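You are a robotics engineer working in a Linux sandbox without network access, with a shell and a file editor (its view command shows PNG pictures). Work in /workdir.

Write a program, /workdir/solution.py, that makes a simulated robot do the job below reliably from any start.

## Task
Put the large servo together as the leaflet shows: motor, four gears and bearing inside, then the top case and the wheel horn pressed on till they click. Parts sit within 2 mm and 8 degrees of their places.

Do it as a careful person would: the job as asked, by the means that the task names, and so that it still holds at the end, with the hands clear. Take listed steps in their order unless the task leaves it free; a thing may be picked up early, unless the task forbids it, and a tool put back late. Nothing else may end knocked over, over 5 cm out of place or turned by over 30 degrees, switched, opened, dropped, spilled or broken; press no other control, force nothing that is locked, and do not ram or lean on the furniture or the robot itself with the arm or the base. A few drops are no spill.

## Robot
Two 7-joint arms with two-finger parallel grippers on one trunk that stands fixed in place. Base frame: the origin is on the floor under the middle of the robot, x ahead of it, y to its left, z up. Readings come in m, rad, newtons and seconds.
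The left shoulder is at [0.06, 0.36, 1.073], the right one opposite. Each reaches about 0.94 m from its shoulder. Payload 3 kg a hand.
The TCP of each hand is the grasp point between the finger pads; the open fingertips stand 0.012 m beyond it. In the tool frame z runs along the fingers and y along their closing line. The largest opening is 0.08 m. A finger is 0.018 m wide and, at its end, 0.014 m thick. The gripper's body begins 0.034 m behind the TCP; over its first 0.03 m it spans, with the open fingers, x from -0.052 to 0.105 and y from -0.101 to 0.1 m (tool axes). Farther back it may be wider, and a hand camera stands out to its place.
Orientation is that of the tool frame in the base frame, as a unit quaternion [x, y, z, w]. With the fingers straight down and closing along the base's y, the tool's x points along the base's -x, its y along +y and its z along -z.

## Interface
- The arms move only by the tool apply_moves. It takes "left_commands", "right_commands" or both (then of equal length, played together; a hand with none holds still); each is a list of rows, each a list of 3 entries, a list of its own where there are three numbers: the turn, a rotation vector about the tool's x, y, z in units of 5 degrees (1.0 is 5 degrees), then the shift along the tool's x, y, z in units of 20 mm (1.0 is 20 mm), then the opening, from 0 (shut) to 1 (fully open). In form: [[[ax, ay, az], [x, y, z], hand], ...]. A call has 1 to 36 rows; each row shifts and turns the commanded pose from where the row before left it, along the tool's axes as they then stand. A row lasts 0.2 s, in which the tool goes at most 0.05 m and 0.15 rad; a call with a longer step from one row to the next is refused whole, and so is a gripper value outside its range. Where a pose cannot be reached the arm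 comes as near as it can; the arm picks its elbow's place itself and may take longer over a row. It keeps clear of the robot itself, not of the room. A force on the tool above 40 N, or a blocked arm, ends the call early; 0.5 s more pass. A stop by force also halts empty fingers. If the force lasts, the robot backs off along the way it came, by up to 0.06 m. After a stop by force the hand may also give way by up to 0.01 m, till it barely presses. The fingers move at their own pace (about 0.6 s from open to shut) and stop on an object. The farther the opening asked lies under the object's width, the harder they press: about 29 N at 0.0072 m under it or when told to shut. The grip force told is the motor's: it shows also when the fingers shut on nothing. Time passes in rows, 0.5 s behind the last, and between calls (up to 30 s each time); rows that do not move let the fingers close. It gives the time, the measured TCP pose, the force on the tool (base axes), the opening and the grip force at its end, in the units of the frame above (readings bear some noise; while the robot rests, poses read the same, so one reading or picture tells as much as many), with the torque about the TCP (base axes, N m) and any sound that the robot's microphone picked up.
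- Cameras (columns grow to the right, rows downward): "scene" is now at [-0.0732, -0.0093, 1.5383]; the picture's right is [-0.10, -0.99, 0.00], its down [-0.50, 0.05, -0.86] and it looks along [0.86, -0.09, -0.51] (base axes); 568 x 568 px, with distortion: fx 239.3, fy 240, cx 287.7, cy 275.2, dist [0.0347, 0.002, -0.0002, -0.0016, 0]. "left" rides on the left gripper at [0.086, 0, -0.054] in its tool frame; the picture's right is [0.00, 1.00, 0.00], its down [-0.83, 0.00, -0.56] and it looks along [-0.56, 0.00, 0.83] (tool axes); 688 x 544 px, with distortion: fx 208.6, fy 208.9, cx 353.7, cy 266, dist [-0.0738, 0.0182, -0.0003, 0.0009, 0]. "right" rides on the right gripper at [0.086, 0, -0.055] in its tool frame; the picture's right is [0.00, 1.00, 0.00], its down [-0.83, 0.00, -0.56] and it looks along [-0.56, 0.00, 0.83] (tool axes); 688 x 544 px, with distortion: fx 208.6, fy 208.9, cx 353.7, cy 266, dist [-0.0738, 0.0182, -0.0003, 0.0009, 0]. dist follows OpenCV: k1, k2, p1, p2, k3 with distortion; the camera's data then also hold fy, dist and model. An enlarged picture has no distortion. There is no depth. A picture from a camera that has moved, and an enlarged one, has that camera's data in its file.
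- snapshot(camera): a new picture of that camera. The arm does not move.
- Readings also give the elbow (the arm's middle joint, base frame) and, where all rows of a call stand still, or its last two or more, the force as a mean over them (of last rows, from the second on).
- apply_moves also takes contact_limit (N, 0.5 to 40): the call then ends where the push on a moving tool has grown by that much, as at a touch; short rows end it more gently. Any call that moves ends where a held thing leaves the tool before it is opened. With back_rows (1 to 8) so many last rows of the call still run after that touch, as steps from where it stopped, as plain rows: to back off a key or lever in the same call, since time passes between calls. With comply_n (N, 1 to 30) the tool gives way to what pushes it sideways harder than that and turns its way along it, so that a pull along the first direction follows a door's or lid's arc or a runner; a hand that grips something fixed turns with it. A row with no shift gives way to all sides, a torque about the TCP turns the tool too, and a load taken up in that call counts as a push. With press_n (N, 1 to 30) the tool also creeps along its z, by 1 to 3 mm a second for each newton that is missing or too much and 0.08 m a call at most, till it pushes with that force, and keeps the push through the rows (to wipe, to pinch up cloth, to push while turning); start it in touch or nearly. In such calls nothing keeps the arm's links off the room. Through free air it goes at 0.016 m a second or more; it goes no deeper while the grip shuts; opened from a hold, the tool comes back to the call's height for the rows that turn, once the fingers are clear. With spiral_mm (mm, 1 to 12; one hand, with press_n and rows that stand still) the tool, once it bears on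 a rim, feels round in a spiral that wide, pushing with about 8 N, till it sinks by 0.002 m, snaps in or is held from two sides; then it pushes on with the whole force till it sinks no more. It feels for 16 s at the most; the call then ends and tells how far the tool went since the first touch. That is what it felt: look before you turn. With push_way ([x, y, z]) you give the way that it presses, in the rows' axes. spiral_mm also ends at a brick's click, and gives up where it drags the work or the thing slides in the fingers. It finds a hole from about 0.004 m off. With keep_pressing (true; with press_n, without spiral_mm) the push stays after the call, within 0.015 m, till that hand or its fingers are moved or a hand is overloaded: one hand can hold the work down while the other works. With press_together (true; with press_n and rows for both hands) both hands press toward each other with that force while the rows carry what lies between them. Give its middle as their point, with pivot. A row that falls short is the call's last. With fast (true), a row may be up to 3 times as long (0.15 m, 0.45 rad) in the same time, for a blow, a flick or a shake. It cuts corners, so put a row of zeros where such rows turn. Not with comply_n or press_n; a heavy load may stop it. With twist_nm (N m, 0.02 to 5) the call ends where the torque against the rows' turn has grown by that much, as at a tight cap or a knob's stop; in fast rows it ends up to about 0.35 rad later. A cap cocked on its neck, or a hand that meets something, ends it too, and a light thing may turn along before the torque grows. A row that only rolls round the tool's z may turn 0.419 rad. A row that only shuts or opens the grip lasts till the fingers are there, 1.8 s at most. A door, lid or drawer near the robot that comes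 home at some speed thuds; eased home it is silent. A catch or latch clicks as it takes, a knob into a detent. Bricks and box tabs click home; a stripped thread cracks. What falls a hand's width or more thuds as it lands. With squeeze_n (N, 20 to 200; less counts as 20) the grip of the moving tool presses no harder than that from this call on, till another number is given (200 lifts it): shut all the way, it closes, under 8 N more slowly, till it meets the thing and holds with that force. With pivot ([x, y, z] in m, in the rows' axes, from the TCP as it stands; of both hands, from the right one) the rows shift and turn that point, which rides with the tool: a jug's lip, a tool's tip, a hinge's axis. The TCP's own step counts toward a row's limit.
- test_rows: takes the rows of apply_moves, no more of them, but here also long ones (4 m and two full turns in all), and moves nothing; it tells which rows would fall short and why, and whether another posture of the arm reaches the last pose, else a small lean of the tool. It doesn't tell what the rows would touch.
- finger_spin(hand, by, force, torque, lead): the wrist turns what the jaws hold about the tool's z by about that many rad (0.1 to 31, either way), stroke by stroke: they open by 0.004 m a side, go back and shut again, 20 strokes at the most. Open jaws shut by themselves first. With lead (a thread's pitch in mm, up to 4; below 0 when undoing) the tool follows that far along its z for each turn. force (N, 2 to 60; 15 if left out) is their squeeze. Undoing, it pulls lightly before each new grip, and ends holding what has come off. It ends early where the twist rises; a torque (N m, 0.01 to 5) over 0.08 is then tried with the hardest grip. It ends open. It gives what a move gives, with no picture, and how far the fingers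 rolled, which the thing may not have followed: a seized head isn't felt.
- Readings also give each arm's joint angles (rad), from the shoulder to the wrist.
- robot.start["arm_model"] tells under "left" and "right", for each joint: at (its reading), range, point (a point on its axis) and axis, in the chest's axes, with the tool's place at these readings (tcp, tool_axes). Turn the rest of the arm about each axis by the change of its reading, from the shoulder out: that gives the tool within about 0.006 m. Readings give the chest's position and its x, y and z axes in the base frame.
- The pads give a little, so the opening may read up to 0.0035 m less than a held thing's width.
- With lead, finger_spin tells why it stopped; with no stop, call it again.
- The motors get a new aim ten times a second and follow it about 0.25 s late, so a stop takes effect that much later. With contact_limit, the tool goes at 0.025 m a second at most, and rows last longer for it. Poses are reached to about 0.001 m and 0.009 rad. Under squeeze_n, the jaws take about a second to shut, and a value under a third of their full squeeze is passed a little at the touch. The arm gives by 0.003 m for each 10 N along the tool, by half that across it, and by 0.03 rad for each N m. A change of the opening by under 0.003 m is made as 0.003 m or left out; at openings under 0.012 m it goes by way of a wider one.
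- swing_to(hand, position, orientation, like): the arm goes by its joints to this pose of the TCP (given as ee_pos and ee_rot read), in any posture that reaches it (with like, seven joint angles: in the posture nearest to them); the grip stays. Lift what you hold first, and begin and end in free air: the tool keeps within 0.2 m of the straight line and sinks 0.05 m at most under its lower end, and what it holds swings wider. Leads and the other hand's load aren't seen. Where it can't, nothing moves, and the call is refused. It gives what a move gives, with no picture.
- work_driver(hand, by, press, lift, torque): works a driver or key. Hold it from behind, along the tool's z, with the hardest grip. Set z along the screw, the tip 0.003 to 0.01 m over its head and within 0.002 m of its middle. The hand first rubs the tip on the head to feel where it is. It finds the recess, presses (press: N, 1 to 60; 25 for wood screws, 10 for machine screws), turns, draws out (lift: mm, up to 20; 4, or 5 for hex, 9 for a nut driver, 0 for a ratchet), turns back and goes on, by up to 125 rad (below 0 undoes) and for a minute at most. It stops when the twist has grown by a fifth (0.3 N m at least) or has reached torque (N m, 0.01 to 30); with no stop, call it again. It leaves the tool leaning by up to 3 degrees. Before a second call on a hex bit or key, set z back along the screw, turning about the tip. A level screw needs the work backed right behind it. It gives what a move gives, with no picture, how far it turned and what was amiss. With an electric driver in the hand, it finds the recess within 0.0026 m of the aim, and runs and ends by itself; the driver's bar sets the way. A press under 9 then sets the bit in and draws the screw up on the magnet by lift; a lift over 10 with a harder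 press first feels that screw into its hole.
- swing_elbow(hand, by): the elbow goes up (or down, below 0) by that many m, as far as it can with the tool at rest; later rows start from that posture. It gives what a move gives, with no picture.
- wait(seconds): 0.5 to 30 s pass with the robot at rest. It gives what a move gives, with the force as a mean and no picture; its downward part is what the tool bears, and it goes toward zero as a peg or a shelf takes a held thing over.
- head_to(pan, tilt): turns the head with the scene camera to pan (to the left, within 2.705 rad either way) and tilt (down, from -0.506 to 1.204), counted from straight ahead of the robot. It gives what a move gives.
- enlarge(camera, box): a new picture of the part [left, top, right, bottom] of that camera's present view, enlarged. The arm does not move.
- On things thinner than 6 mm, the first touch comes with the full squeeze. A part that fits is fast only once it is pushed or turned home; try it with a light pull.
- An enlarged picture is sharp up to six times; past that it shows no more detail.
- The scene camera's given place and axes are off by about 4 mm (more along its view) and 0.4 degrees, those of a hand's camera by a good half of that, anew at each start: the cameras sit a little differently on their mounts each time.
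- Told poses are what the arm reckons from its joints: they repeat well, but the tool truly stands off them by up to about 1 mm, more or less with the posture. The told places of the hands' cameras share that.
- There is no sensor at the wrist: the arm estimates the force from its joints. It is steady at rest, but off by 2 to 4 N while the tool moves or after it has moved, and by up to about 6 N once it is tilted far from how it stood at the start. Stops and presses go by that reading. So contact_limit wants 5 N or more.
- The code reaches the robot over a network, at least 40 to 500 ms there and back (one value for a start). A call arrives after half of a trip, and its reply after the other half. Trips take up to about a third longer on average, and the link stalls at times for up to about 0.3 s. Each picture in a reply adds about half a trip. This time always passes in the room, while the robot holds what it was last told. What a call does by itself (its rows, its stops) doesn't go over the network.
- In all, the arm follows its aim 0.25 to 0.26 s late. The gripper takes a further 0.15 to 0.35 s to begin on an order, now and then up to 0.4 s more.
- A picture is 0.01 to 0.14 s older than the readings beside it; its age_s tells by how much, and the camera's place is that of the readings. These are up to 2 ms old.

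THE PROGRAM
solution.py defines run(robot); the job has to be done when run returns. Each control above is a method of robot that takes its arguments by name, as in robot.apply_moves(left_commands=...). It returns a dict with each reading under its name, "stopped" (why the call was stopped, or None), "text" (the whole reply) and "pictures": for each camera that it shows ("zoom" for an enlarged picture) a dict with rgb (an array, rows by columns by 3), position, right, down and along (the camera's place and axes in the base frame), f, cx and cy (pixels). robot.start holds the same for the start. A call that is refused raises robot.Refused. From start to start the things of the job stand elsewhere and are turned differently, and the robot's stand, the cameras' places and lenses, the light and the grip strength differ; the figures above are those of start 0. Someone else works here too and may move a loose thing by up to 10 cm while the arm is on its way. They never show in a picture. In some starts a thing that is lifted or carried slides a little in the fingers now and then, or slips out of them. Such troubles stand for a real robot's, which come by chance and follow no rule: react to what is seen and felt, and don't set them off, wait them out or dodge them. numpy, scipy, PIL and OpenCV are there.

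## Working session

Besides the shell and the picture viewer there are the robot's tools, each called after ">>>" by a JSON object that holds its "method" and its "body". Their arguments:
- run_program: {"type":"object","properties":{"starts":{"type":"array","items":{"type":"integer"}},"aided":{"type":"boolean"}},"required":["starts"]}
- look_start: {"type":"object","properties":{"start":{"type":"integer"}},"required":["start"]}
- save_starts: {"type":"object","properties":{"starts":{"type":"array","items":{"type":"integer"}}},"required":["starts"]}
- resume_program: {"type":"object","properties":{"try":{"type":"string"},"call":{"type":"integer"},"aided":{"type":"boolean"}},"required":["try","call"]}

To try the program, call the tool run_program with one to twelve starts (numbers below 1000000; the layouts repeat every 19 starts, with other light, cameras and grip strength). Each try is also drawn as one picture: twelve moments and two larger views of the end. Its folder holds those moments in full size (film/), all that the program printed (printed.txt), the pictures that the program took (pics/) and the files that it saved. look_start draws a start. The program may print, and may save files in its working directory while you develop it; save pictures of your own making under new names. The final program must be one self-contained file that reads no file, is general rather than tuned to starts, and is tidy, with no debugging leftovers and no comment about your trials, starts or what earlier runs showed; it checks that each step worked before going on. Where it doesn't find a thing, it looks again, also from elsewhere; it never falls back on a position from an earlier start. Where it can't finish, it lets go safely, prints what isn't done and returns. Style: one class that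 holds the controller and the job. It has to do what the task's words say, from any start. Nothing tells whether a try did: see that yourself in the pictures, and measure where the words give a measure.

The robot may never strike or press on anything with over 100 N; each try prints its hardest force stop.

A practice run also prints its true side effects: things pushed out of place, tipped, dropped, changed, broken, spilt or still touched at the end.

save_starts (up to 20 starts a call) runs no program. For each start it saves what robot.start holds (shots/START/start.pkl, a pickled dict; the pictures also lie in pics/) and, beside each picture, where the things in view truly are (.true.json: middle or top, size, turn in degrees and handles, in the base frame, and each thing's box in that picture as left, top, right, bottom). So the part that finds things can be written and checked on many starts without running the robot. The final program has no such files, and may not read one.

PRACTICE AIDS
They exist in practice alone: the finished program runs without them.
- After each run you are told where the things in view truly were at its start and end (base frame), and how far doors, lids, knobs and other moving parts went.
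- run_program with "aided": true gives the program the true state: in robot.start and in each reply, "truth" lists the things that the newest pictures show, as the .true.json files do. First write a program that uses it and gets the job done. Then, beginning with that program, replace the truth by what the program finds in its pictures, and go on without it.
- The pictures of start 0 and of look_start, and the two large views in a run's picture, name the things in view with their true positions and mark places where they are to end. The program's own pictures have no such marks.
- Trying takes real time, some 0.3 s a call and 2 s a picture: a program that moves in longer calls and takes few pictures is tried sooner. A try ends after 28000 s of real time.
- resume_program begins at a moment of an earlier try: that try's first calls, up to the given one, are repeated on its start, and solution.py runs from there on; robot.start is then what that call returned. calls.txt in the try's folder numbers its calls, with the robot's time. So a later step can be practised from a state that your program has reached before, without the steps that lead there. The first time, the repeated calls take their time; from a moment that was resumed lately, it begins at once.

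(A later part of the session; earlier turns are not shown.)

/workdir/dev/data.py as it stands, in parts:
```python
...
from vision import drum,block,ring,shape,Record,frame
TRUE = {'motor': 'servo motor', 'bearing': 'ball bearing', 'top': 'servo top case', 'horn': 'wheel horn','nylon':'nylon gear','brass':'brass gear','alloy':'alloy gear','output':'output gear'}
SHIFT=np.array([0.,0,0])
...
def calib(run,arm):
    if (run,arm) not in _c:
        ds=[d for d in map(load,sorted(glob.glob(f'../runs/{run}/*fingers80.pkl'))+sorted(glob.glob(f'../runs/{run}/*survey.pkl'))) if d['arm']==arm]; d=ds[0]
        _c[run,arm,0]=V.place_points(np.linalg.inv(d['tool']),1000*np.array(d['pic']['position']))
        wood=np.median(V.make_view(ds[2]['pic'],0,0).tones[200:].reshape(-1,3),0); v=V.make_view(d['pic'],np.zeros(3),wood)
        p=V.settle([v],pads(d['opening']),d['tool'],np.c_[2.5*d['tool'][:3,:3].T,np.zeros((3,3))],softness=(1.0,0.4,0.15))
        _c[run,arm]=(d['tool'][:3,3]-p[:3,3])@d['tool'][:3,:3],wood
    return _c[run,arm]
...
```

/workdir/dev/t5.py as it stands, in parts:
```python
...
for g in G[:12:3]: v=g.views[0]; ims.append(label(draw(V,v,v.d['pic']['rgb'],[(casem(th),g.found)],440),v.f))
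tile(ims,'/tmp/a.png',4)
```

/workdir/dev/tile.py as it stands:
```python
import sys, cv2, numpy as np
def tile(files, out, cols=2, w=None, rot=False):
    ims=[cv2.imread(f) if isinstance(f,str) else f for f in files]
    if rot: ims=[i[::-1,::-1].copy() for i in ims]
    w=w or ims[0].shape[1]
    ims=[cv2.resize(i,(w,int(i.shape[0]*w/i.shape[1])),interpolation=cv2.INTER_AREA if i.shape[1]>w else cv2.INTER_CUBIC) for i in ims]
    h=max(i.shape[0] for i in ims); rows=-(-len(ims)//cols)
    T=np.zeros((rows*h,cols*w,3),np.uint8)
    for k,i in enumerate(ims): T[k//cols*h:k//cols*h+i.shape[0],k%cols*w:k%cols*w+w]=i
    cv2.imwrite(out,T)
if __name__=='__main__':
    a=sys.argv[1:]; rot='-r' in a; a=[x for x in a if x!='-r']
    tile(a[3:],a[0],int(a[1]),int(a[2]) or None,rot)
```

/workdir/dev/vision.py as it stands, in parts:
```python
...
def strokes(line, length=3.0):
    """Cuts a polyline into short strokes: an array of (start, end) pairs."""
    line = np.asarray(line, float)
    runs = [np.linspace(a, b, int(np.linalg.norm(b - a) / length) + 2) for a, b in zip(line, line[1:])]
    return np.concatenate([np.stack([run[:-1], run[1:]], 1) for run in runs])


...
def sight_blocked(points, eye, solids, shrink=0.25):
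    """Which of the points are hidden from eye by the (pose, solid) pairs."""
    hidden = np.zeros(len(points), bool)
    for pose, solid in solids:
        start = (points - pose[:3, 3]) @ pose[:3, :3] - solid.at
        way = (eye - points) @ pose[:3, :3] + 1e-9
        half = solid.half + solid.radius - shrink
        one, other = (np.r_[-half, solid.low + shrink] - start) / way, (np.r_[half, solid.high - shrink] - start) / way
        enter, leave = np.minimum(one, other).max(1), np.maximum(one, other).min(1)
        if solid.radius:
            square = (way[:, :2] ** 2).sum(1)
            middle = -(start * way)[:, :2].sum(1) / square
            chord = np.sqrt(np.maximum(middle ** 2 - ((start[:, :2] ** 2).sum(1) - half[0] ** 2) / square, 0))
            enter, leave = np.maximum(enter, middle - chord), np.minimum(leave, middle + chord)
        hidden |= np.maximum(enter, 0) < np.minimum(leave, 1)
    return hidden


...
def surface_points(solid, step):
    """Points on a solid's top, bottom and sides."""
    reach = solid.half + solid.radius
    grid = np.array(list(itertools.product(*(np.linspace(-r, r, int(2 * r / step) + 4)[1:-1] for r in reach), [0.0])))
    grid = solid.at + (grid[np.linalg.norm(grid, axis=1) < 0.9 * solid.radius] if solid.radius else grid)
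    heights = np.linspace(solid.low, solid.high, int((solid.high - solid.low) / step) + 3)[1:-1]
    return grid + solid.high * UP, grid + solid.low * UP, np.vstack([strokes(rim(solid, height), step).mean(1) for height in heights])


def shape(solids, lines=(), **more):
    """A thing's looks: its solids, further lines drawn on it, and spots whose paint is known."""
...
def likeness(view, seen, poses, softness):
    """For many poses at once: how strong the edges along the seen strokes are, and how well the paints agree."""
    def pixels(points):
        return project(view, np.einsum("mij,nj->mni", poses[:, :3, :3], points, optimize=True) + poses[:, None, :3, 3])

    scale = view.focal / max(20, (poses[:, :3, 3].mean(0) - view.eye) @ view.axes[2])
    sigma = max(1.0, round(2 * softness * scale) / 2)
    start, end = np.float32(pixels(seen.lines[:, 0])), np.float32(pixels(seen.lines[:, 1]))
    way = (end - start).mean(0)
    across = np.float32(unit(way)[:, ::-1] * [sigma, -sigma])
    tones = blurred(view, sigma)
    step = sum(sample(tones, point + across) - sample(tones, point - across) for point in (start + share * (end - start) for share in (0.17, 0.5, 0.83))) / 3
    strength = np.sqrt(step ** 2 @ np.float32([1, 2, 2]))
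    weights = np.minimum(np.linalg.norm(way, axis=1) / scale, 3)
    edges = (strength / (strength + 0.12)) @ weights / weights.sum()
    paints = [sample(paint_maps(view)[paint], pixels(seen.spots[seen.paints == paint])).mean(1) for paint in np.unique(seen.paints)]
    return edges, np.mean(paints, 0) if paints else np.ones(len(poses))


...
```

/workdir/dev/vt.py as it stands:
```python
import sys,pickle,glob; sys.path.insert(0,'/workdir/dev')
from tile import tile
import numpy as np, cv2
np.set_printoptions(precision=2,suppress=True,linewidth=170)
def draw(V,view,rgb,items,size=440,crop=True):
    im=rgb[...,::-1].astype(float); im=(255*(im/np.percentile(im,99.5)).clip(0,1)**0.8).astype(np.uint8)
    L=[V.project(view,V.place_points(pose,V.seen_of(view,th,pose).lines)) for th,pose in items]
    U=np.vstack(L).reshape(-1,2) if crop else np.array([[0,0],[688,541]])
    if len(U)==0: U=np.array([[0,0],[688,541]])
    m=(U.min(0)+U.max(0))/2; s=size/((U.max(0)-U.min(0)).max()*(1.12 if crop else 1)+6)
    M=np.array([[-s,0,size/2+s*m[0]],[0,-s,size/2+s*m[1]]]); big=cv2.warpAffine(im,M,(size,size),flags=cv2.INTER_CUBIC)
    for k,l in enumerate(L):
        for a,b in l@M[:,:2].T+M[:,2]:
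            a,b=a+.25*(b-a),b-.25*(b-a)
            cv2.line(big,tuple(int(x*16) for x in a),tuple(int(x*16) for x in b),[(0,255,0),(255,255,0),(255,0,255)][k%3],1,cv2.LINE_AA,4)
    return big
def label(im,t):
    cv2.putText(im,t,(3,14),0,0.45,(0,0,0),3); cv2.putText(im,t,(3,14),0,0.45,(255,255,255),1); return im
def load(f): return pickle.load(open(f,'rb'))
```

```bash
cd /workdir/dev; cat > p1_sight.py <<'EOF'
"""Puts the large servo together: motor, four gears and bearing, then top case and wheel horn.

Lengths are in mm and angles in degrees. A pose is a 4 x 4 matrix in the base frame. A part's own frame
lies in the middle of its foot, the lower case's in the middle of its deck, with y along its length.
Things are found by matching their edges and colours in enlarged pictures of the hand cameras.
"""
import itertools
from types import SimpleNamespace as Record

import cv2
import numpy as np
from scipy.spatial.transform import Rotation

UP = np.array([0.0, 0.0, 1.0])
ARMS = ("left", "right")
SIDE = {"left": 1, "right": -1}
WORK_AREA = np.array([760.0, 0.0, 780.0])
BOARD_Z, TABLE_Z = -34.0, -46.0
# Hues as (log red/green, log blue/green), counted from the hue of the board's wood.
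HUES = {"wood": (0, 0), "grey": (-0.19, 0.31), "brass": (0.06, -0.55), "red": (0.9, 0.24),
        "orange": (0.42, -0.05), "blue": (-0.55, 0.8), "teal": (-1.1, 0.35)}
PAINTS = (*HUES, "black")


# ---------------------------------------------------------------- geometry

def frame(position=(0, 0, 0), yaw=0.0, pitch=0.0):
    pose = np.eye(4)
    pose[:3, :3] = Rotation.from_euler("ZY", [yaw, pitch], degrees=True).as_matrix()
    pose[:3, 3] = position
    return pose


def place(pose, points):
    return np.asarray(points, float) @ pose[:3, :3].T + pose[:3, 3]


def local(pose, points):
    return (np.asarray(points, float) - pose[:3, 3]) @ pose[:3, :3]


def yaw_of(pose):
    return np.degrees(np.arctan2(pose[1, 0] - pose[0, 1], pose[0, 0] + pose[1, 1]))


def angle_between(one, other):
    return np.degrees(np.arccos(np.clip(one @ other, -1, 1)))


def wrap(angle, period=360.0):
    return (angle + period / 2) % period - period / 2


def unit(vectors):
    return vectors / (np.linalg.norm(vectors, axis=-1, keepdims=True) + 1e-9)


def varied(pose, twists, pivot):
    """The pose shifted (first three columns) and turned about a point of its own (last three), in base axes."""
    poses = np.tile(pose, (len(twists), 1, 1))
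    turns, middle = Rotation.from_rotvec(twists[:, 3:], degrees=True), place(pose, pivot)
    poses[:, :3, :3] = turns.as_matrix() @ pose[:3, :3]
    poses[:, :3, 3] = middle + turns.apply(pose[:3, 3] - middle) + twists[:, :3]
    return poses


def freedoms(shifts, turns=(0, 0, 0), axes=np.eye(4)):
    """Twists along and about the axes of a pose, each as long as the doubt there."""
    twists = np.diag([*shifts, *turns]) @ np.kron(np.eye(2), axes[:3, :3].T)
    return twists[twists.any(1)]


# ---------------------------------------------------------------- solids

def drum(radius, low, high, paint=None, at=(0, 0), edges="tsb"):
    """An upright cylinder; edges says which of top rim, sides and bottom rim show as edges."""
    return Record(at=np.array([*at, 0.0]), half=np.zeros(2), radius=radius, low=low, high=high, paint=paint, edges=edges)


def block(half, low, high, paint=None, at=(0, 0), edges="tsb"):
    return Record(at=np.array([*at, 0.0]), half=np.array(half, float), radius=0.0, low=low, high=high, paint=paint, edges=edges)


def ring(radius, height, at=(0, 0)):
    turn = np.linspace(0, 2 * np.pi, int(9 + 2 * radius))
    radius = radius * (1 + turn[1] ** 2 / 12)
    return np.c_[at[0] + radius * np.cos(turn), at[1] + radius * np.sin(turn), np.full(len(turn), height)]


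def rim(solid, height):
    if solid.radius:
        return ring(solid.radius, height, solid.at[:2])
    return solid.at + np.c_[solid.half * [(1, 1), (-1, 1), (-1, -1), (1, -1), (1, 1)], np.full(5, height)]


def strokes(line, length=3.5):
    """Cuts a polyline into short strokes: an array of (start, end) pairs."""
    line = np.asarray(line, float)
    walked = np.r_[0, np.cumsum(np.linalg.norm(np.diff(line, axis=0), axis=1) // length + 1)]
    points = np.stack([np.interp(np.arange(walked[-1] + 1), walked, column) for column in line.T], 1)
    return np.stack([points[:-1], points[1:]], 1)


def side_lines(solid, eye):
    """The upright edges of a block, or the outline of a drum's side as seen from eye."""
    corners = rim(solid, 0)[:4]
    if solid.radius:
        x, y, _ = eye - solid.at
        turns = np.arctan2(y, x) + np.array([1, -1]) * np.arccos(min(1, solid.radius / np.hypot(x, y)))
        corners = solid.at + solid.radius * np.c_[np.cos(turns), np.sin(turns), np.zeros(2)]
    return [strokes([corner + solid.low * UP, corner + solid.high * UP]) for corner in corners]


def surface_points(solid, step):
    """Points on a solid's top, bottom and sides."""
    spans = [np.linspace(-reach, reach, int(2 * reach / step) + 4)[1:-1] for reach in solid.half + solid.radius]
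    grid = np.array(list(itertools.product(*spans, [0.0])))
    grid = solid.at + (grid[np.linalg.norm(grid, axis=1) < 0.9 * solid.radius] if solid.radius else grid)
    heights = np.linspace(solid.low, solid.high, int((solid.high - solid.low) / step) + 3)[1:-1]
    return grid + solid.high * UP, grid + solid.low * UP, np.vstack([strokes(rim(solid, z), step).mean(1) for z in heights])


def solid_distance(points, pose, solid, any_height=False):
    x, y, z = (local(pose, points) - solid.at).T
    dx, dy = abs(x) - solid.half[0], abs(y) - solid.half[1]
    flat = np.hypot(np.maximum(dx, 0), np.maximum(dy, 0)) + np.minimum(np.maximum(dx, dy), 0) - solid.radius
    if any_height:
        return flat
    tall = np.maximum(solid.low - z, z - solid.high)
    return np.hypot(np.maximum(flat, 0), np.maximum(tall, 0)) + np.minimum(np.maximum(flat, tall), 0)


def hidden(points, eye, solids, shrink=0.25):
    """Which of the points are hidden from eye by the (pose, solid) pairs."""
    blocked = np.zeros(len(points), bool)
    for pose, solid in solids:
        start, way = local(pose, points) - solid.at, (eye - points) @ pose[:3, :3] + 1e-9
        half = solid.half + solid.radius - shrink
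        one, other = (np.r_[-half, solid.low + shrink] - start) / way, (np.r_[half, solid.high - shrink] - start) / way
        enter, leave = np.minimum(one, other).max(1), np.maximum(one, other).min(1)
        if solid.radius:
            square = (way[:, :2] ** 2).sum(1)
            middle = -(start * way)[:, :2].sum(1) / square
            chord = np.sqrt(np.maximum(middle ** 2 - ((start[:, :2] ** 2).sum(1) - half[0] ** 2) / square, 0))
            enter, leave = np.maximum(enter, middle - chord), np.minimum(leave, middle + chord)
        blocked |= np.maximum(enter, 0) < np.minimum(leave, 1)
    return blocked


# ---------------------------------------------------------------- the things of the job

def thing(solids, lines=(), spots=(), **facts):
    """How a thing looks: its solids, further lines on it and further (paint, points) pairs."""
    lines, spots = list(lines), list(spots)
    for solid in solids:
        lines += [rim(solid, height) for key, height in (("t", solid.high), ("b", solid.low)) if key in solid.edges]
        if solid.paint:
            top, bottom, side = surface_points(solid, max(2.5, (solid.half + solid.radius).max() / 4))
            mirrors_the_board = solid.paint == "grey"
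            spots.append((solid.paint, np.vstack([top, bottom] if mirrors_the_board else [top, bottom, side])))
    lines = np.concatenate([strokes(line) for line in lines])
    low, high = lines.reshape(-1, 3).min(0), lines.reshape(-1, 3).max(0)
    return Record(solids=solids, lines=lines, middle=(low + high) / 2, size=np.linalg.norm(high - low) / 3,
                  spots=np.vstack([points for _, points in spots]),
                  paints=np.concatenate([[PAINTS.index(paint)] * len(points) for paint, points in spots]), **facts)


def part(solids, lines=(), spots=(), *, seat, width, tip, entry, let_go=0, period=0, clicks=False, on_peg=False):
    """seat: (y, z) of the foot in the case; width: of what the jaws take; tip: height of the fingertips over the
    foot; entry and let_go: heights over the seat where the part starts to slide in and where it is released;
    period: the turn after which it looks the same, 0 if any turn will do."""
    return thing(solids, lines, spots, seat=seat, width=width, tip=tip, entry=entry, let_go=let_go,
                 period=period, clicks=clicks, on_peg=on_peg)


def gear(paint, disc, thickness, pinion, height, **facts):
    solids = [drum(disc, 0, thickness, paint), drum(pinion, thickness, height, paint, edges="ts")]
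    return part(solids, [ring(1.7, height), ring(1.7, 0)], width=2 * pinion - 1, tip=5, on_peg=True, **facts)


def pads(opening):
    """The black finger pads in the tool frame."""
    outline = [[(-8.46, 2, -5.47), (-8.46, 8.07, -5.47), (8.75, 8.07, -5.5)], [(8.75, 9.32, -5.5), (8.25, 9.52, 10.12), (8.25, 2, 10.12)]]
    spots = [(x, y, z) for y in (2, 4.5, 7) for x, z in ((-7, -5.5), (0, -5.5), (8.5, 0), (8.3, 9))]
    lines, spots = ([(np.array(points) + [0, opening / 2, 0]) * [1, side, 1] for side in (1, -1)] for points in (outline, spots))
    return thing([], np.concatenate(lines), [("black", np.vstack(spots))])


CORNERS = np.array([(1, 1), (-1, 1), (-1, -1), (1, -1)])
HORN_DOTS = [ring(0.97, 13, radius * np.array([np.cos(turn), np.sin(turn)])) for radius in (9, 13.5) for turn in np.arange(8) * np.pi / 4]
PARTS = {
    "motor": part([drum(9, 0.55, 3.5, "blue"), drum(9, 3.5, 24.4, "grey", edges="ts"), drum(3.45, 25, 29.8, "brass", edges="ts")],
                  [ring(8.45, 25)], seat=(21.5, -26), width=18, tip=17, entry=26, let_go=15),
    "nylon gear": gear("grey", 14.15, 4.05, 5.6, 11.05, seat=(4, 0), entry=28),
    "brass gear": gear("brass", 15.95, 3.9, 6.6, 11.9, seat=(-17, 5), entry=19),
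    "alloy gear": gear("red", 15, 3.75, 6.6, 12.75, seat=(4, 11), entry=17),
    "output gear": part([drum(14.95, 0, 6.05, "grey"), drum(5.5, 6.05, 6.6, edges="b"), drum(3.95, 6.6, 27.2, edges="ts")],
                        [ring(3.3, 28.05)], seat=(-17, 17), width=8, tip=12, entry=7, on_peg=True),
    "bearing": part([drum(7.85, 0.45, 6.4)], [ring(6.5, 7.1), ring(5.4, 7.1)], [("blue", ring(5.95, 7.1)), ("grey", ring(7.1, 7))],
                    seat=(-17, 24), width=15.5, tip=0.5, entry=21, on_peg=True),
    "top case": part([block((20.95, 38.1), 0, 35.6, "blue")],
                     [ring(10, 36.1, (0, -17)), ring(4.6, 36.1, (0, -17))] + [ring(1.6, 36.1, at) for at in CORNERS * (16.3, 33.2)],
                     [("grey", ring(7.5, 36.1, (0, -17)))], seat=(0, 0), width=42, tip=16, entry=24, period=360, clicks=True),
    "horn": part([drum(8.1, 0.1, 8.4, "orange", edges="sb"), drum(17, 8.4, 12.15, "orange", edges="sb"), drum(16.2, 12.15, 13, edges="t")],
                 HORN_DOTS + [ring(3.1, 13.6)], seat=(-17, 37), width=34, tip=3, entry=8, period=45, clicks=True),
}
LABEL = [(-21.28, y, z) for y, z in ((30.26, -2.07), (-30.26, -2.07), (-30.26, -15.6), (30.26, -15.6), (30.26, -2.07))]
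LOWER_CASE = thing([block((20.93, 38), -17, 0, "black", edges="ts"), drum(3.5, 0, 5, "brass", (0, -17)),
                    drum(1.52, 0, 27.7, at=(0, 4.1), edges="ts"), drum(1.52, 5, 23.7, at=(0, -17), edges="ts")]
                   + [block((1.75, 1.75), 0, 4.85, at=at, edges="ts") for at in CORNERS * (15.6, 32.8)],
                   [LABEL, ring(9.7, -0.2, (0, 21.5))], [("red", [(-21.3, y, z) for y in range(-27, 28, 6) for z in (-4, -13.5)])], period=360)
SHAFT_TIP = thing([drum(3.95, 0, 7.2, edges="ts")], [ring(3.3, 8.05)], [("grey", ring(1.5, 8.05))])
NEST = block((31, 48), BOARD_Z, -18)
BOARD = block((145, 300), TABLE_Z, BOARD_Z, at=(-20, 0))
PEDESTAL = [drum(6.5, -8, 0), drum(3.5, 0, 5)]


# ---------------------------------------------------------------- pictures

def tones_of(rgb):
    """Brightness and two hue channels, all logarithmic."""
    light = np.log(rgb.astype(np.float32) + 8)
    return np.dstack([light.mean(2), light[..., 0] - light[..., 1], light[..., 2] - light[..., 1]])


def make_view(picture, correction, wood, screens):
    """An enlarged picture made ready for matching; screens are the solids known to stand in the way."""
    tones = tones_of(picture["rgb"]) - np.float32(wood)
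    smooth = cv2.GaussianBlur(tones, (0, 0), 1.0)
    gaps = np.stack([np.hypot(smooth[..., 1] - red, smooth[..., 2] - blue) for red, blue in HUES.values()])
    shares = np.exp((gaps.min(0) - gaps) / 0.06)
    shares /= shares.sum(0)
    black = shares[PAINTS.index("grey")] * np.clip((-0.25 - smooth[..., 0]) / 0.25, 0, 1)
    return Record(eye=1000 * np.array(picture["position"]) + correction, axes=np.array([picture[key] for key in ("right", "down", "along")]),
                  focal=picture["f"], centre=np.array([picture["cx"], picture["cy"]]), tones=tones, blurs={1.0: smooth},
                  paints=np.float32([*shares, black]), screens=list(screens))


def project(view, points):
    ahead = (points - view.eye) @ view.axes.T
    return view.centre + view.focal * ahead[..., :2] / np.maximum(ahead[..., 2:], 1)


def in_picture(view, points):
    pixels = project(view, points)
    return ((pixels > 2) & (pixels < np.array(view.tones.shape[1::-1]) - 3)).all(-1)


def sample(image, pixels):
    return cv2.remap(image, np.float32(pixels), None, cv2.INTER_LINEAR, borderMode=cv2.BORDER_REPLICATE)


def seen_of(view, what, pose):
    """The strokes and painted spots of a thing that show in a view, in the thing's own frame."""
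    eye = local(pose, view.eye)
    lines = np.concatenate([what.lines] + [line for solid in what.solids if "s" in solid.edges for line in side_lines(solid, eye)])
    points = place(pose, np.vstack([lines.mean(1), what.spots]))
    shows = in_picture(view, points) & ~hidden(points, view.eye, [(pose, solid) for solid in what.solids] + view.screens)
    lit = shows[len(lines):]
    return Record(lines=lines[shows[:len(lines)]], spots=what.spots[lit], paints=what.paints[lit])


def likeness(view, seen, poses, softness):
    """For many poses at once: how strong the edges along the seen strokes are, and how well the paints agree."""
    def pixels(points):
        return np.float32(project(view, points @ poses[:, :3, :3].transpose(0, 2, 1) + poses[:, None, :3, 3]))

    if len(seen.lines) < 6:
        return np.zeros((2, len(poses)))
    scale = view.focal / max(20, (poses[:, :3, 3].mean(0) - view.eye) @ view.axes[2])
    sigma = max(1.0, round(2 * softness * scale) / 2)
    if sigma not in view.blurs:
        view.blurs[sigma] = cv2.GaussianBlur(view.tones, (0, 0), sigma)
    start, end, tones = pixels(seen.lines[:, 0]), pixels(seen.lines[:, 1]), view.blurs[sigma]
    way = (end - start).mean(0)
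    across = np.float32(unit(way)[:, ::-1] * [sigma, -sigma])
    stops = [start + share * (end - start) for share in (0.17, 0.5, 0.83)]
    step = sum(sample(tones, stop + across) - sample(tones, stop - across) for stop in stops) / 3
    strength = np.sqrt(step ** 2 @ np.float32([1, 2, 2]))
    edges = np.average(strength / (strength + 0.12), 1, np.linalg.norm(way, axis=1) + 1e-6)
    paints = [sample(view.paints[paint], pixels(seen.spots[seen.paints == paint])).mean(1) for paint in np.unique(seen.paints)]
    return np.array([edges, np.mean(paints, 0) if paints else np.full(len(poses), 0.5)])


def settle(view, what, pose, doubts, softness=(0.6, 0.25, 0.12)):
    """Moves a pose along the given twists to where it matches the view best, by ever narrower random trials."""
    random, size = np.random.default_rng(0), len(doubts)
    mean, spread, count = np.zeros(size), 1.3 * np.eye(size), 600 * size
    found, best = pose, np.zeros((1, size))
    for soft in softness:
        for turn in range(6):
            if turn < 2:
                seen = seen_of(view, what, found)
            trials = np.vstack([best[-size:], mean + random.standard_normal((count, size)) @ spread.T])
            marks = [1, 0.5 * soft] @ likeness(view, seen, varied(pose, trials @ doubts, what.middle), soft) - 0.002 * (trials ** 2).sum(1)
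            best, weights = trials[np.argsort(marks)[-8 * size:]], np.arange(8 * size) ** 2 + 1.0
            mean, count = np.average(best, 0, weights), 60 * size
            spread = np.linalg.cholesky(1.5 * np.atleast_2d(np.cov(best.T, aweights=weights)) + 1e-6 * np.eye(size))
            found = varied(pose, mean[None] @ doubts, what.middle)[0]
        spread = np.linalg.cholesky(4 * spread @ spread.T + 0.02 * np.eye(size))
    return found


def merits(view, what, pose):
    beside = np.c_[ring(1.7, 0) @ view.axes, np.zeros((12, 3))]
    edges, paints = likeness(view, seen_of(view, what, pose), varied(pose, np.vstack([np.zeros(6), beside]), what.middle), 0.2)
    return edges[0], edges[0] - edges[1:].mean(), paints[0]


def merit(view, what, pose):
    """How surely a thing stands at a pose: its edges must stand out from those beside them, and its paints agree."""
    edges, contrast, paints = merits(view, what, pose)
    return (edges + contrast) * (0.4 + 0.6 * min(1, paints / 0.6))


def blob_rays(view, what, height):
    """Rays through the patches of a view that have a thing's paint and about its size, the clearest first."""
    sigma = 0.4 * what.size * view.focal * view.axes[2, 2] / (height - view.eye[2])
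    shrink = max(1.0, sigma / 3)
    layers = np.dstack([view.tones, view.paints[np.unique(what.paints)].sum(0)])
    layers = cv2.resize(layers, None, fx=1 / shrink, fy=1 / shrink, interpolation=cv2.INTER_AREA)
    inner, outer = (cv2.GaussianBlur(layers, (0, 0), factor * sigma / shrink) for factor in (1, 2.5))
    clear = np.float32(np.sqrt((inner - outer) ** 2 @ [0.3, 2, 2, 1]) * inner[..., 3])
    rows, columns = np.nonzero((clear == cv2.dilate(clear, np.ones((9, 9)))) & (clear > 0.003))
    pixels = (np.c_[columns, rows][np.argsort(-clear[rows, columns])] + 0.5) * shrink - 0.5
    return np.c_[(pixels - view.centre) / view.focal, np.ones(len(pixels))] @ view.axes


def search(view, what, turns, heights, allowed, doubts, patches=8, keep=4):
    """Tries a thing in each of the turns on the likeliest patches, its middle between the two heights.
    Gives (merit, pose) pairs, the best first."""
    random, guesses = np.random.default_rng(0), []
    rays = [ray / ray[2] for ray in blob_rays(view, what, np.mean(heights)) if ray[2] < -0.2]
    rays = [ray for ray in rays if allowed(view.eye + ray * (np.mean(heights) - view.eye[2]))]
    for ray, turn in itertools.product(rays[:patches], turns):
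        middles = view.eye + ray * (random.uniform(*heights, (300, 1)) - view.eye[2])
        middles[:, :2] += random.normal(0, 2 + 0.2 * what.size, (300, 2))
        poses = np.tile(turn, (300, 1, 1))
        poses[:, :3, 3] = middles - place(turn, what.middle)
        seen = seen_of(view, what, frame(poses[:, :3, 3].mean(0)) @ turn)
        marks = [1, 0.6] @ likeness(view, seen, poses, 0.6 + 0.03 * what.size)
        if in_picture(view, middles.mean(0) + what.size * ring(0.9, 0)).all():
            guesses.append((marks.max(), poses[marks.argmax()]))
    guesses.sort(key=lambda guess: -guess[0])
    poses = [settle(view, what, pose, doubts, (1.0, 0.4, 0.2)) for _, pose in guesses[:keep]]
    return sorted(((merit(view, what, pose), pose) for pose in poses), key=lambda find: -find[0])
EOF
cat > off.py <<'EOF'
from vt import load,label,tile,glob,sys,np,cv2,pickle
import p1_sight as S, time
from p1_sight import *
TRUE = {'motor': 'servo motor', 'bearing': 'ball bearing', 'top case': 'servo top case', 'horn': 'wheel horn'}
RUNS=['010_start1']+[f'011_start{s}' for s in range(2,12)]
def screens(tool,opening):
    h=opening/2; L=[]
    for s in (1,-1): L+=[block((10,8),-7,12,at=(0,s*(h+7))),block((11,12),-36,-6,at=(0,s*(h+19)))]
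    return [(tool,x) for x in L+[block((30,101),-70,-33)]]
_c={}
def calib(run,arm):
    if (run,arm) not in _c:
        ds=[d for d in map(load,sorted(glob.glob(f'../runs/{run}/*fingers30.pkl'))+sorted(glob.glob(f'../runs/{run}/*survey.pkl'))) if d['arm']==arm]; d=ds[0]
        wood=np.median(tones_of(ds[2]['pic']['rgb'])[200:].reshape(-1,3),0); v=make_view(d['pic'],0,wood,[])
        p=settle(v,pads(d['opening']),d['tool'],freedoms((3,3,3)),(1.0,0.4,0.15))
        _c[run,arm]=-local(d['tool'],p[:3,3]),wood,local(d['tool'],1000*np.array(d['pic']['position']))
    return _c[run,arm]
def view(f):
    d=load(f); c,wood,mount=calib(f.split('/')[2],d['arm']); d['tool'][:3,3]=1000*np.array(d['pic']['position'])-d['tool'][:3,:3]@mount
    v=make_view(d['pic'],d['tool'][:3,:3]@c,wood,screens(d['tool'],d['opening'])); v.d=d; v.f=f[8:-4]; v.rgb=d['pic']['rgb']; return v
def tpose(t): return frame([t['centre'][0]*1000,t['centre'][1]*1000,t['foot_top_z'][0]*1000],t['yaw']+90)
def draw(view,items,size=400,crop=1.12):
    im=view.rgb[...,::-1].astype(float); im=(255*(im/np.percentile(im,99.5)).clip(0,1)**0.8).astype(np.uint8)
    L=[project(view,place(pose,seen_of(view,th,pose).lines)) for th,pose in items]
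    U=np.vstack(L).reshape(-1,2) if crop and L else np.zeros((0,2))
    if len(U)==0: U=np.array([[0,0],[688,541]]); crop=1
    m=(U.min(0)+U.max(0))/2; s=size/((U.max(0)-U.min(0)).max()*crop+6)
    M=np.array([[-s,0,size/2+s*m[0]],[0,-s,size/2+s*m[1]]]); big=cv2.warpAffine(im,M,(size,size),flags=cv2.INTER_CUBIC)
    for k,l in enumerate(L):
        for a,b in l@M[:,:2].T+M[:,2]:
            a,b=a+.25*(b-a),b-.25*(b-a)
            cv2.line(big,tuple(int(x*16) for x in a),tuple(int(x*16) for x in b),[(0,255,0),(255,255,0),(255,0,255)][k%3],1,cv2.LINE_AA,4)
    return big
EOF
cat > t7.py <<'EOF'
from off import *
import os
R={}
for run in RUNS[int(sys.argv[1])::2]:
    fl=sorted(glob.glob(f'../runs/{run}/*survey.pkl'))
    for f in fl[1:5]+fl[5:][:0]:
        v=view(f); d=v.d; case=d['case']
        for name,th in list(PARTS.items())+[('case',LOWER_CASE)]:
            t0=time.time()
            turns=[frame(yaw=y) for y in range(0,th.period or 1,15)]
            z=752+th.middle[2]+(34 if name=='case' else 8*th.on_peg)
            r=search(v,th,turns,(z-3,z+3),lambda p:solid_distance(p,case,BOARD,True)<30,freedoms((2,2,2),(0,0,6*bool(th.period))))
            tp=case if name=='case' else d['loose'].get(name)
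            if tp is None: tp=load(fl[-1])['loose'].get(name)
            vis=in_picture(v,place(tp,th.middle)+th.size*ring(1.1,0)).all()
            good=[(m,p) for m,p in r if np.linalg.norm(p[:2,3]-tp[:2,3])<6 and abs(wrap(yaw_of(p)-yaw_of(tp),th.period or 1))<8]
            bad=[(m,p) for m,p in r if not any(p is q for _,q in good)]
            if vis: R.setdefault((name,'true'),[]).append((good[0][0],*merits(v,th,good[0][1]),np.linalg.norm(good[0][1][:3,3]-tp[:3,3]),time.time()-t0) if good else np.zeros(6))
            if vis and not good: print('miss',v.f,name)
            if bad:
                R.setdefault((name,'false'),[]).append((bad[0][0],*merits(v,th,bad[0][1]),0,0))
                if bad[0][0]>0.6: print('  false',v.f,name,round(bad[0][0],2),bad[0][1][:3,3].round(),[n for n,q in d['loose'].items() if np.linalg.norm(q[:2,3]-bad[0][1][:2,3])<20],round(good[0][0],2) if good else None) if not(name in('case','top case') and good) else 0
pickle.dump(R,open(f'/tmp/R{sys.argv[1]}.pkl','wb'))
EOF
export OMP_NUM_THREADS=1 OPENBLAS_NUM_THREADS=1; time (python t7.py 0 & python t7.py 1; wait) | cut -c1-130 | head -60; python - <<'EOF'
import pickle,numpy as np
np.set_printoptions(precision=2,suppress=True,linewidth=170)
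A,B=[pickle.load(open(f'/tmp/R{i}.pkl','rb')) for i in (0,1)]
for k in sorted(A):
    x=np.array(A[k]+B.get(k,[])); print(k,len(x),'min' if k[1]=='true' else 'max',x.min(0)[:4] if k[1]=='true' else x.max(0)[:4],'med',np.median(x,0),x[:,4].max().round(1))
EOF
```

```text
miss 011_start2/004_survey motor
  false 011_start2/004_survey nylon gear 0.81 [704. 179. 763.] ['output gear'] 0.86
  false 011_start2/004_survey output gear 0.65 [813. 174. 757.] ['nylon gear'] 0.73
miss 011_start2/004_survey bearing
  false 011_start2/004_survey horn 0.61 [820.  84. 744.] ['alloy gear'] None
  false 011_start2/005_survey nylon gear 0.78 [705. 180. 761.] ['output gear'] 0.85
  false 011_start2/005_survey output gear 0.66 [814. 175. 756.] ['nylon gear'] 0.72
miss 011_start2/008_survey motor
miss 011_start2/008_survey bearing
  false 011_start2/008_survey bearing 0.68 [ 885. -279.  758.] [] None
miss 011_start2/009_survey motor
miss 011_start2/009_survey bearing
  false 011_start2/009_survey top case 0.62 [775. -42. 752.] [] None
  false 011_start4/004_survey nylon gear 0.76 [704. 179. 765.] ['output gear'] 0.78
  false 011_start4/004_survey output gear 0.63 [813. 174. 760.] ['nylon gear'] 0.72
  false 011_start4/004_survey bearing 0.64 [788. -28. 761.] [] 0.69
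  false 011_start4/005_survey nylon gear 0.74 [705. 179. 763.] ['output gear'] 0.79
  false 011_start4/005_survey output gear 0.63 [815. 175. 756.] ['nylon gear'] 0.72
miss 011_start4/008_survey bearing
  false 011_start4/008_survey bearing 0.63 [ 778. -317.  761.] [] None
miss 011_start4/009_survey motor
miss 011_start4/009_survey bearing
  false 011_start4/009_survey bearing 0.64 [785. -12. 761.] [] None
  false 011_start4/009_survey top case 0.64 [775. -41. 750.] [] None
  false 011_start6/004_survey nylon gear 0.61 [779.  30. 758.] [] None
  false 011_start6/004_survey bearing 0.63 [786.  28. 764.] [] 0.72
  false 011_start6/004_survey top case 0.63 [776.  10. 748.] [] None
miss 011_start6/005_survey motor
  false 011_start6/005_survey nylon gear 0.73 [705. 230. 763.] ['output gear'] 0.82
  false 011_start6/005_survey output gear 0.63 [813. 225. 759.] ['nylon gear'] 0.74
  false 011_start6/005_survey bearing 0.64 [789.  29. 760.] [] None
  false 011_start6/005_survey top case 0.6 [768.  11. 758.] [] None
miss 011_start6/008_survey bearing
miss 011_start6/009_survey bearing
  false 011_start6/009_survey bearing 0.66 [787.  40. 763.] [] None
  false 011_start6/009_survey top case 0.62 [776.  10. 749.] [] None
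  false 011_start6/009_survey horn 0.63 [820. 137. 748.] ['alloy gear'] None
miss 011_start8/004_survey bearing
  false 011_start8/004_survey bearing 0.61 [785.  29. 763.] [] None
  false 011_start8/004_survey top case 0.64 [776.   9. 746.] [] None
  false 011_start8/005_survey nylon gear 0.73 [705. 230. 761.] ['output gear'] 0.83
  false 011_start8/005_survey output gear 0.64 [812. 223. 758.] ['nylon gear'] 0.72
  false 011_start8/005_survey bearing 0.62 [784.  29. 764.] [] None
  false 011_start8/005_survey top case 0.61 [766.  11. 759.] [] None
miss 011_start8/008_survey bearing
  false 011_start8/008_survey bearing 0.65 [ 849. -277.  755.] [] None
miss 011_start8/009_survey bearing
  false 011_start8/009_survey bearing 0.65 [788.  41. 761.] [] None
  false 011_start8/009_survey horn 0.6 [818. 134. 750.] ['alloy gear'] None
miss 011_start10/004_survey motor
  false 011_start10/004_survey motor 0.66 [ 936. -113.  753.] [] None
miss 011_start10/004_survey bearing
  false 011_start10/004_survey bearing 0.6 [923. -99. 759.] [] None
  false 011_start10/004_survey top case 0.61 [774.   9. 749.] [] None
  false 011_start10/005_survey nylon gear 0.75 [704. 229. 764.] ['output gear'] 0.85
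  false 011_start10/005_survey output gear 0.65 [814. 224. 757.] ['nylon gear'] 0.75
  false 011_start10/005_survey bearing 0.61 [785.  27. 764.] [] None
  false 011_start10/005_survey top case 0.62 [773.   9. 751.] [] None
miss 011_start10/008_survey motor
miss 011_start10/008_survey bearing
('alloy gear', 'true') 33 min [0.86 0.78 0.08 0.79] med [0.9  0.8  0.1  0.85 3.24 0.12] 6.2
('bearing', 'false') 44 max [0.68 0.75 0.08 0.64] med [0.62 0.64 0.04 0.5  0.   0.  ] 0.0
('bearing', 'true') 33 min [0. 0. 0. 0.] med [0. 0. 0. 0. 0. 0.] 3.8
('brass gear', 'false') 42 max [0.52 0.74 0.1  0.28] med [0.22 0.49 0.04 0.03 0.   0.  ] 0.0
('brass gear', 'true') 33 min [0.78 0.67 0.1  0.96] med [0.85 0.73 0.12 0.98 1.6  0.41] 3.3
('case', 'false') 42 max [0.51 0.61 0.11 0.49] med [0.46 0.57 0.08 0.32 0.   0.  ] 0.0
('case', 'true') 24 min [0.63 0.72 0.11 0.32] med [0.66 0.75 0.12 0.38 3.05 3.  ] 4.3
('horn', 'false') 35 max [0.64 0.65 0.04 0.88] med [0.6  0.6  0.03 0.54 0.   0.  ] 0.0
('horn', 'true') 11 min [0.82 0.71 0.15 0.49] med [0.93 0.76 0.19 0.64 2.6  0.84] 5.8
('motor', 'false') 44 max [0.7  0.67 0.08 0.67] med [0.5  0.62 0.05 0.33 0.   0.  ] 0.0
('motor', 'true') 30 min [0. 0. 0. 0.] med [0. 0. 0. 0. 0. 0.] 4.0
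('nylon gear', 'false') 44 max [0.81 0.64 0.17 1.  ] med [0.58 0.54 0.04 0.99 0.   0.  ] 0.0
('nylon gear', 'true') 24 min [0.78 0.68 0.1  0.87] med [0.85 0.72 0.13 0.98 2.65 0.31] 6.2
('output gear', 'false') 44 max [0.66 0.59 0.07 1.  ] med [0.56 0.52 0.04 0.99 0.   0.  ] 0.0
('output gear', 'true') 11 min [0.7  0.58 0.1  0.93] med [0.73 0.62 0.12 0.99 3.48 0.29] 4.7
('top case', 'false') 34 max [0.64 0.62 0.16 0.87] med [0.61 0.59 0.08 0.5  0.   0.  ] 0.0
('top case', 'true') 11 min [0.9  0.79 0.1  0.81] med [0.94 0.8  0.13 0.9  1.53 2.2 ] 3.1
real	3m7.490s
user	5m44.601s
sys	0m2.342s
```

```bash
cd /workdir/dev; cat > t8.py <<'EOF'
from off import *
ims=[]
col=np.array([(60,110,160),(230,230,230),(0,220,220),(0,0,255),(0,130,255),(255,60,0),(140,140,0),(-230,-230,-230)])
for f in sys.argv[1:]:
    v=view(f'../runs/{f}_survey.pkl'); a=v.rgb[...,::-1].copy(); b=np.einsum('pij,pc->ijc',v.paints,col).clip(0,255).astype(np.uint8).copy()
    for name,c in (('motor',(0,255,0)),('bearing',(255,0,255))):
        rays=[r for r in blob_rays(v,PARTS[name],765) if r[2]<-.2 and solid_distance(v.eye+r/r[2]*(765-v.eye[2]),v.d['case'],BOARD,True)<30]
        for k,r in enumerate(rays[:14]): cv2.putText(b,str(k),tuple(int(x) for x in project(v,v.eye+r*100)+[4,14*(name=='motor')]),0,.6,c,2)
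    ims+=[a,b]
tile(ims,'/tmp/a.png',4,480)
EOF
python t8.py 011_start2/004 011_start2/008 011_start10/004 011_start6/009
```

```text
(no output)
```

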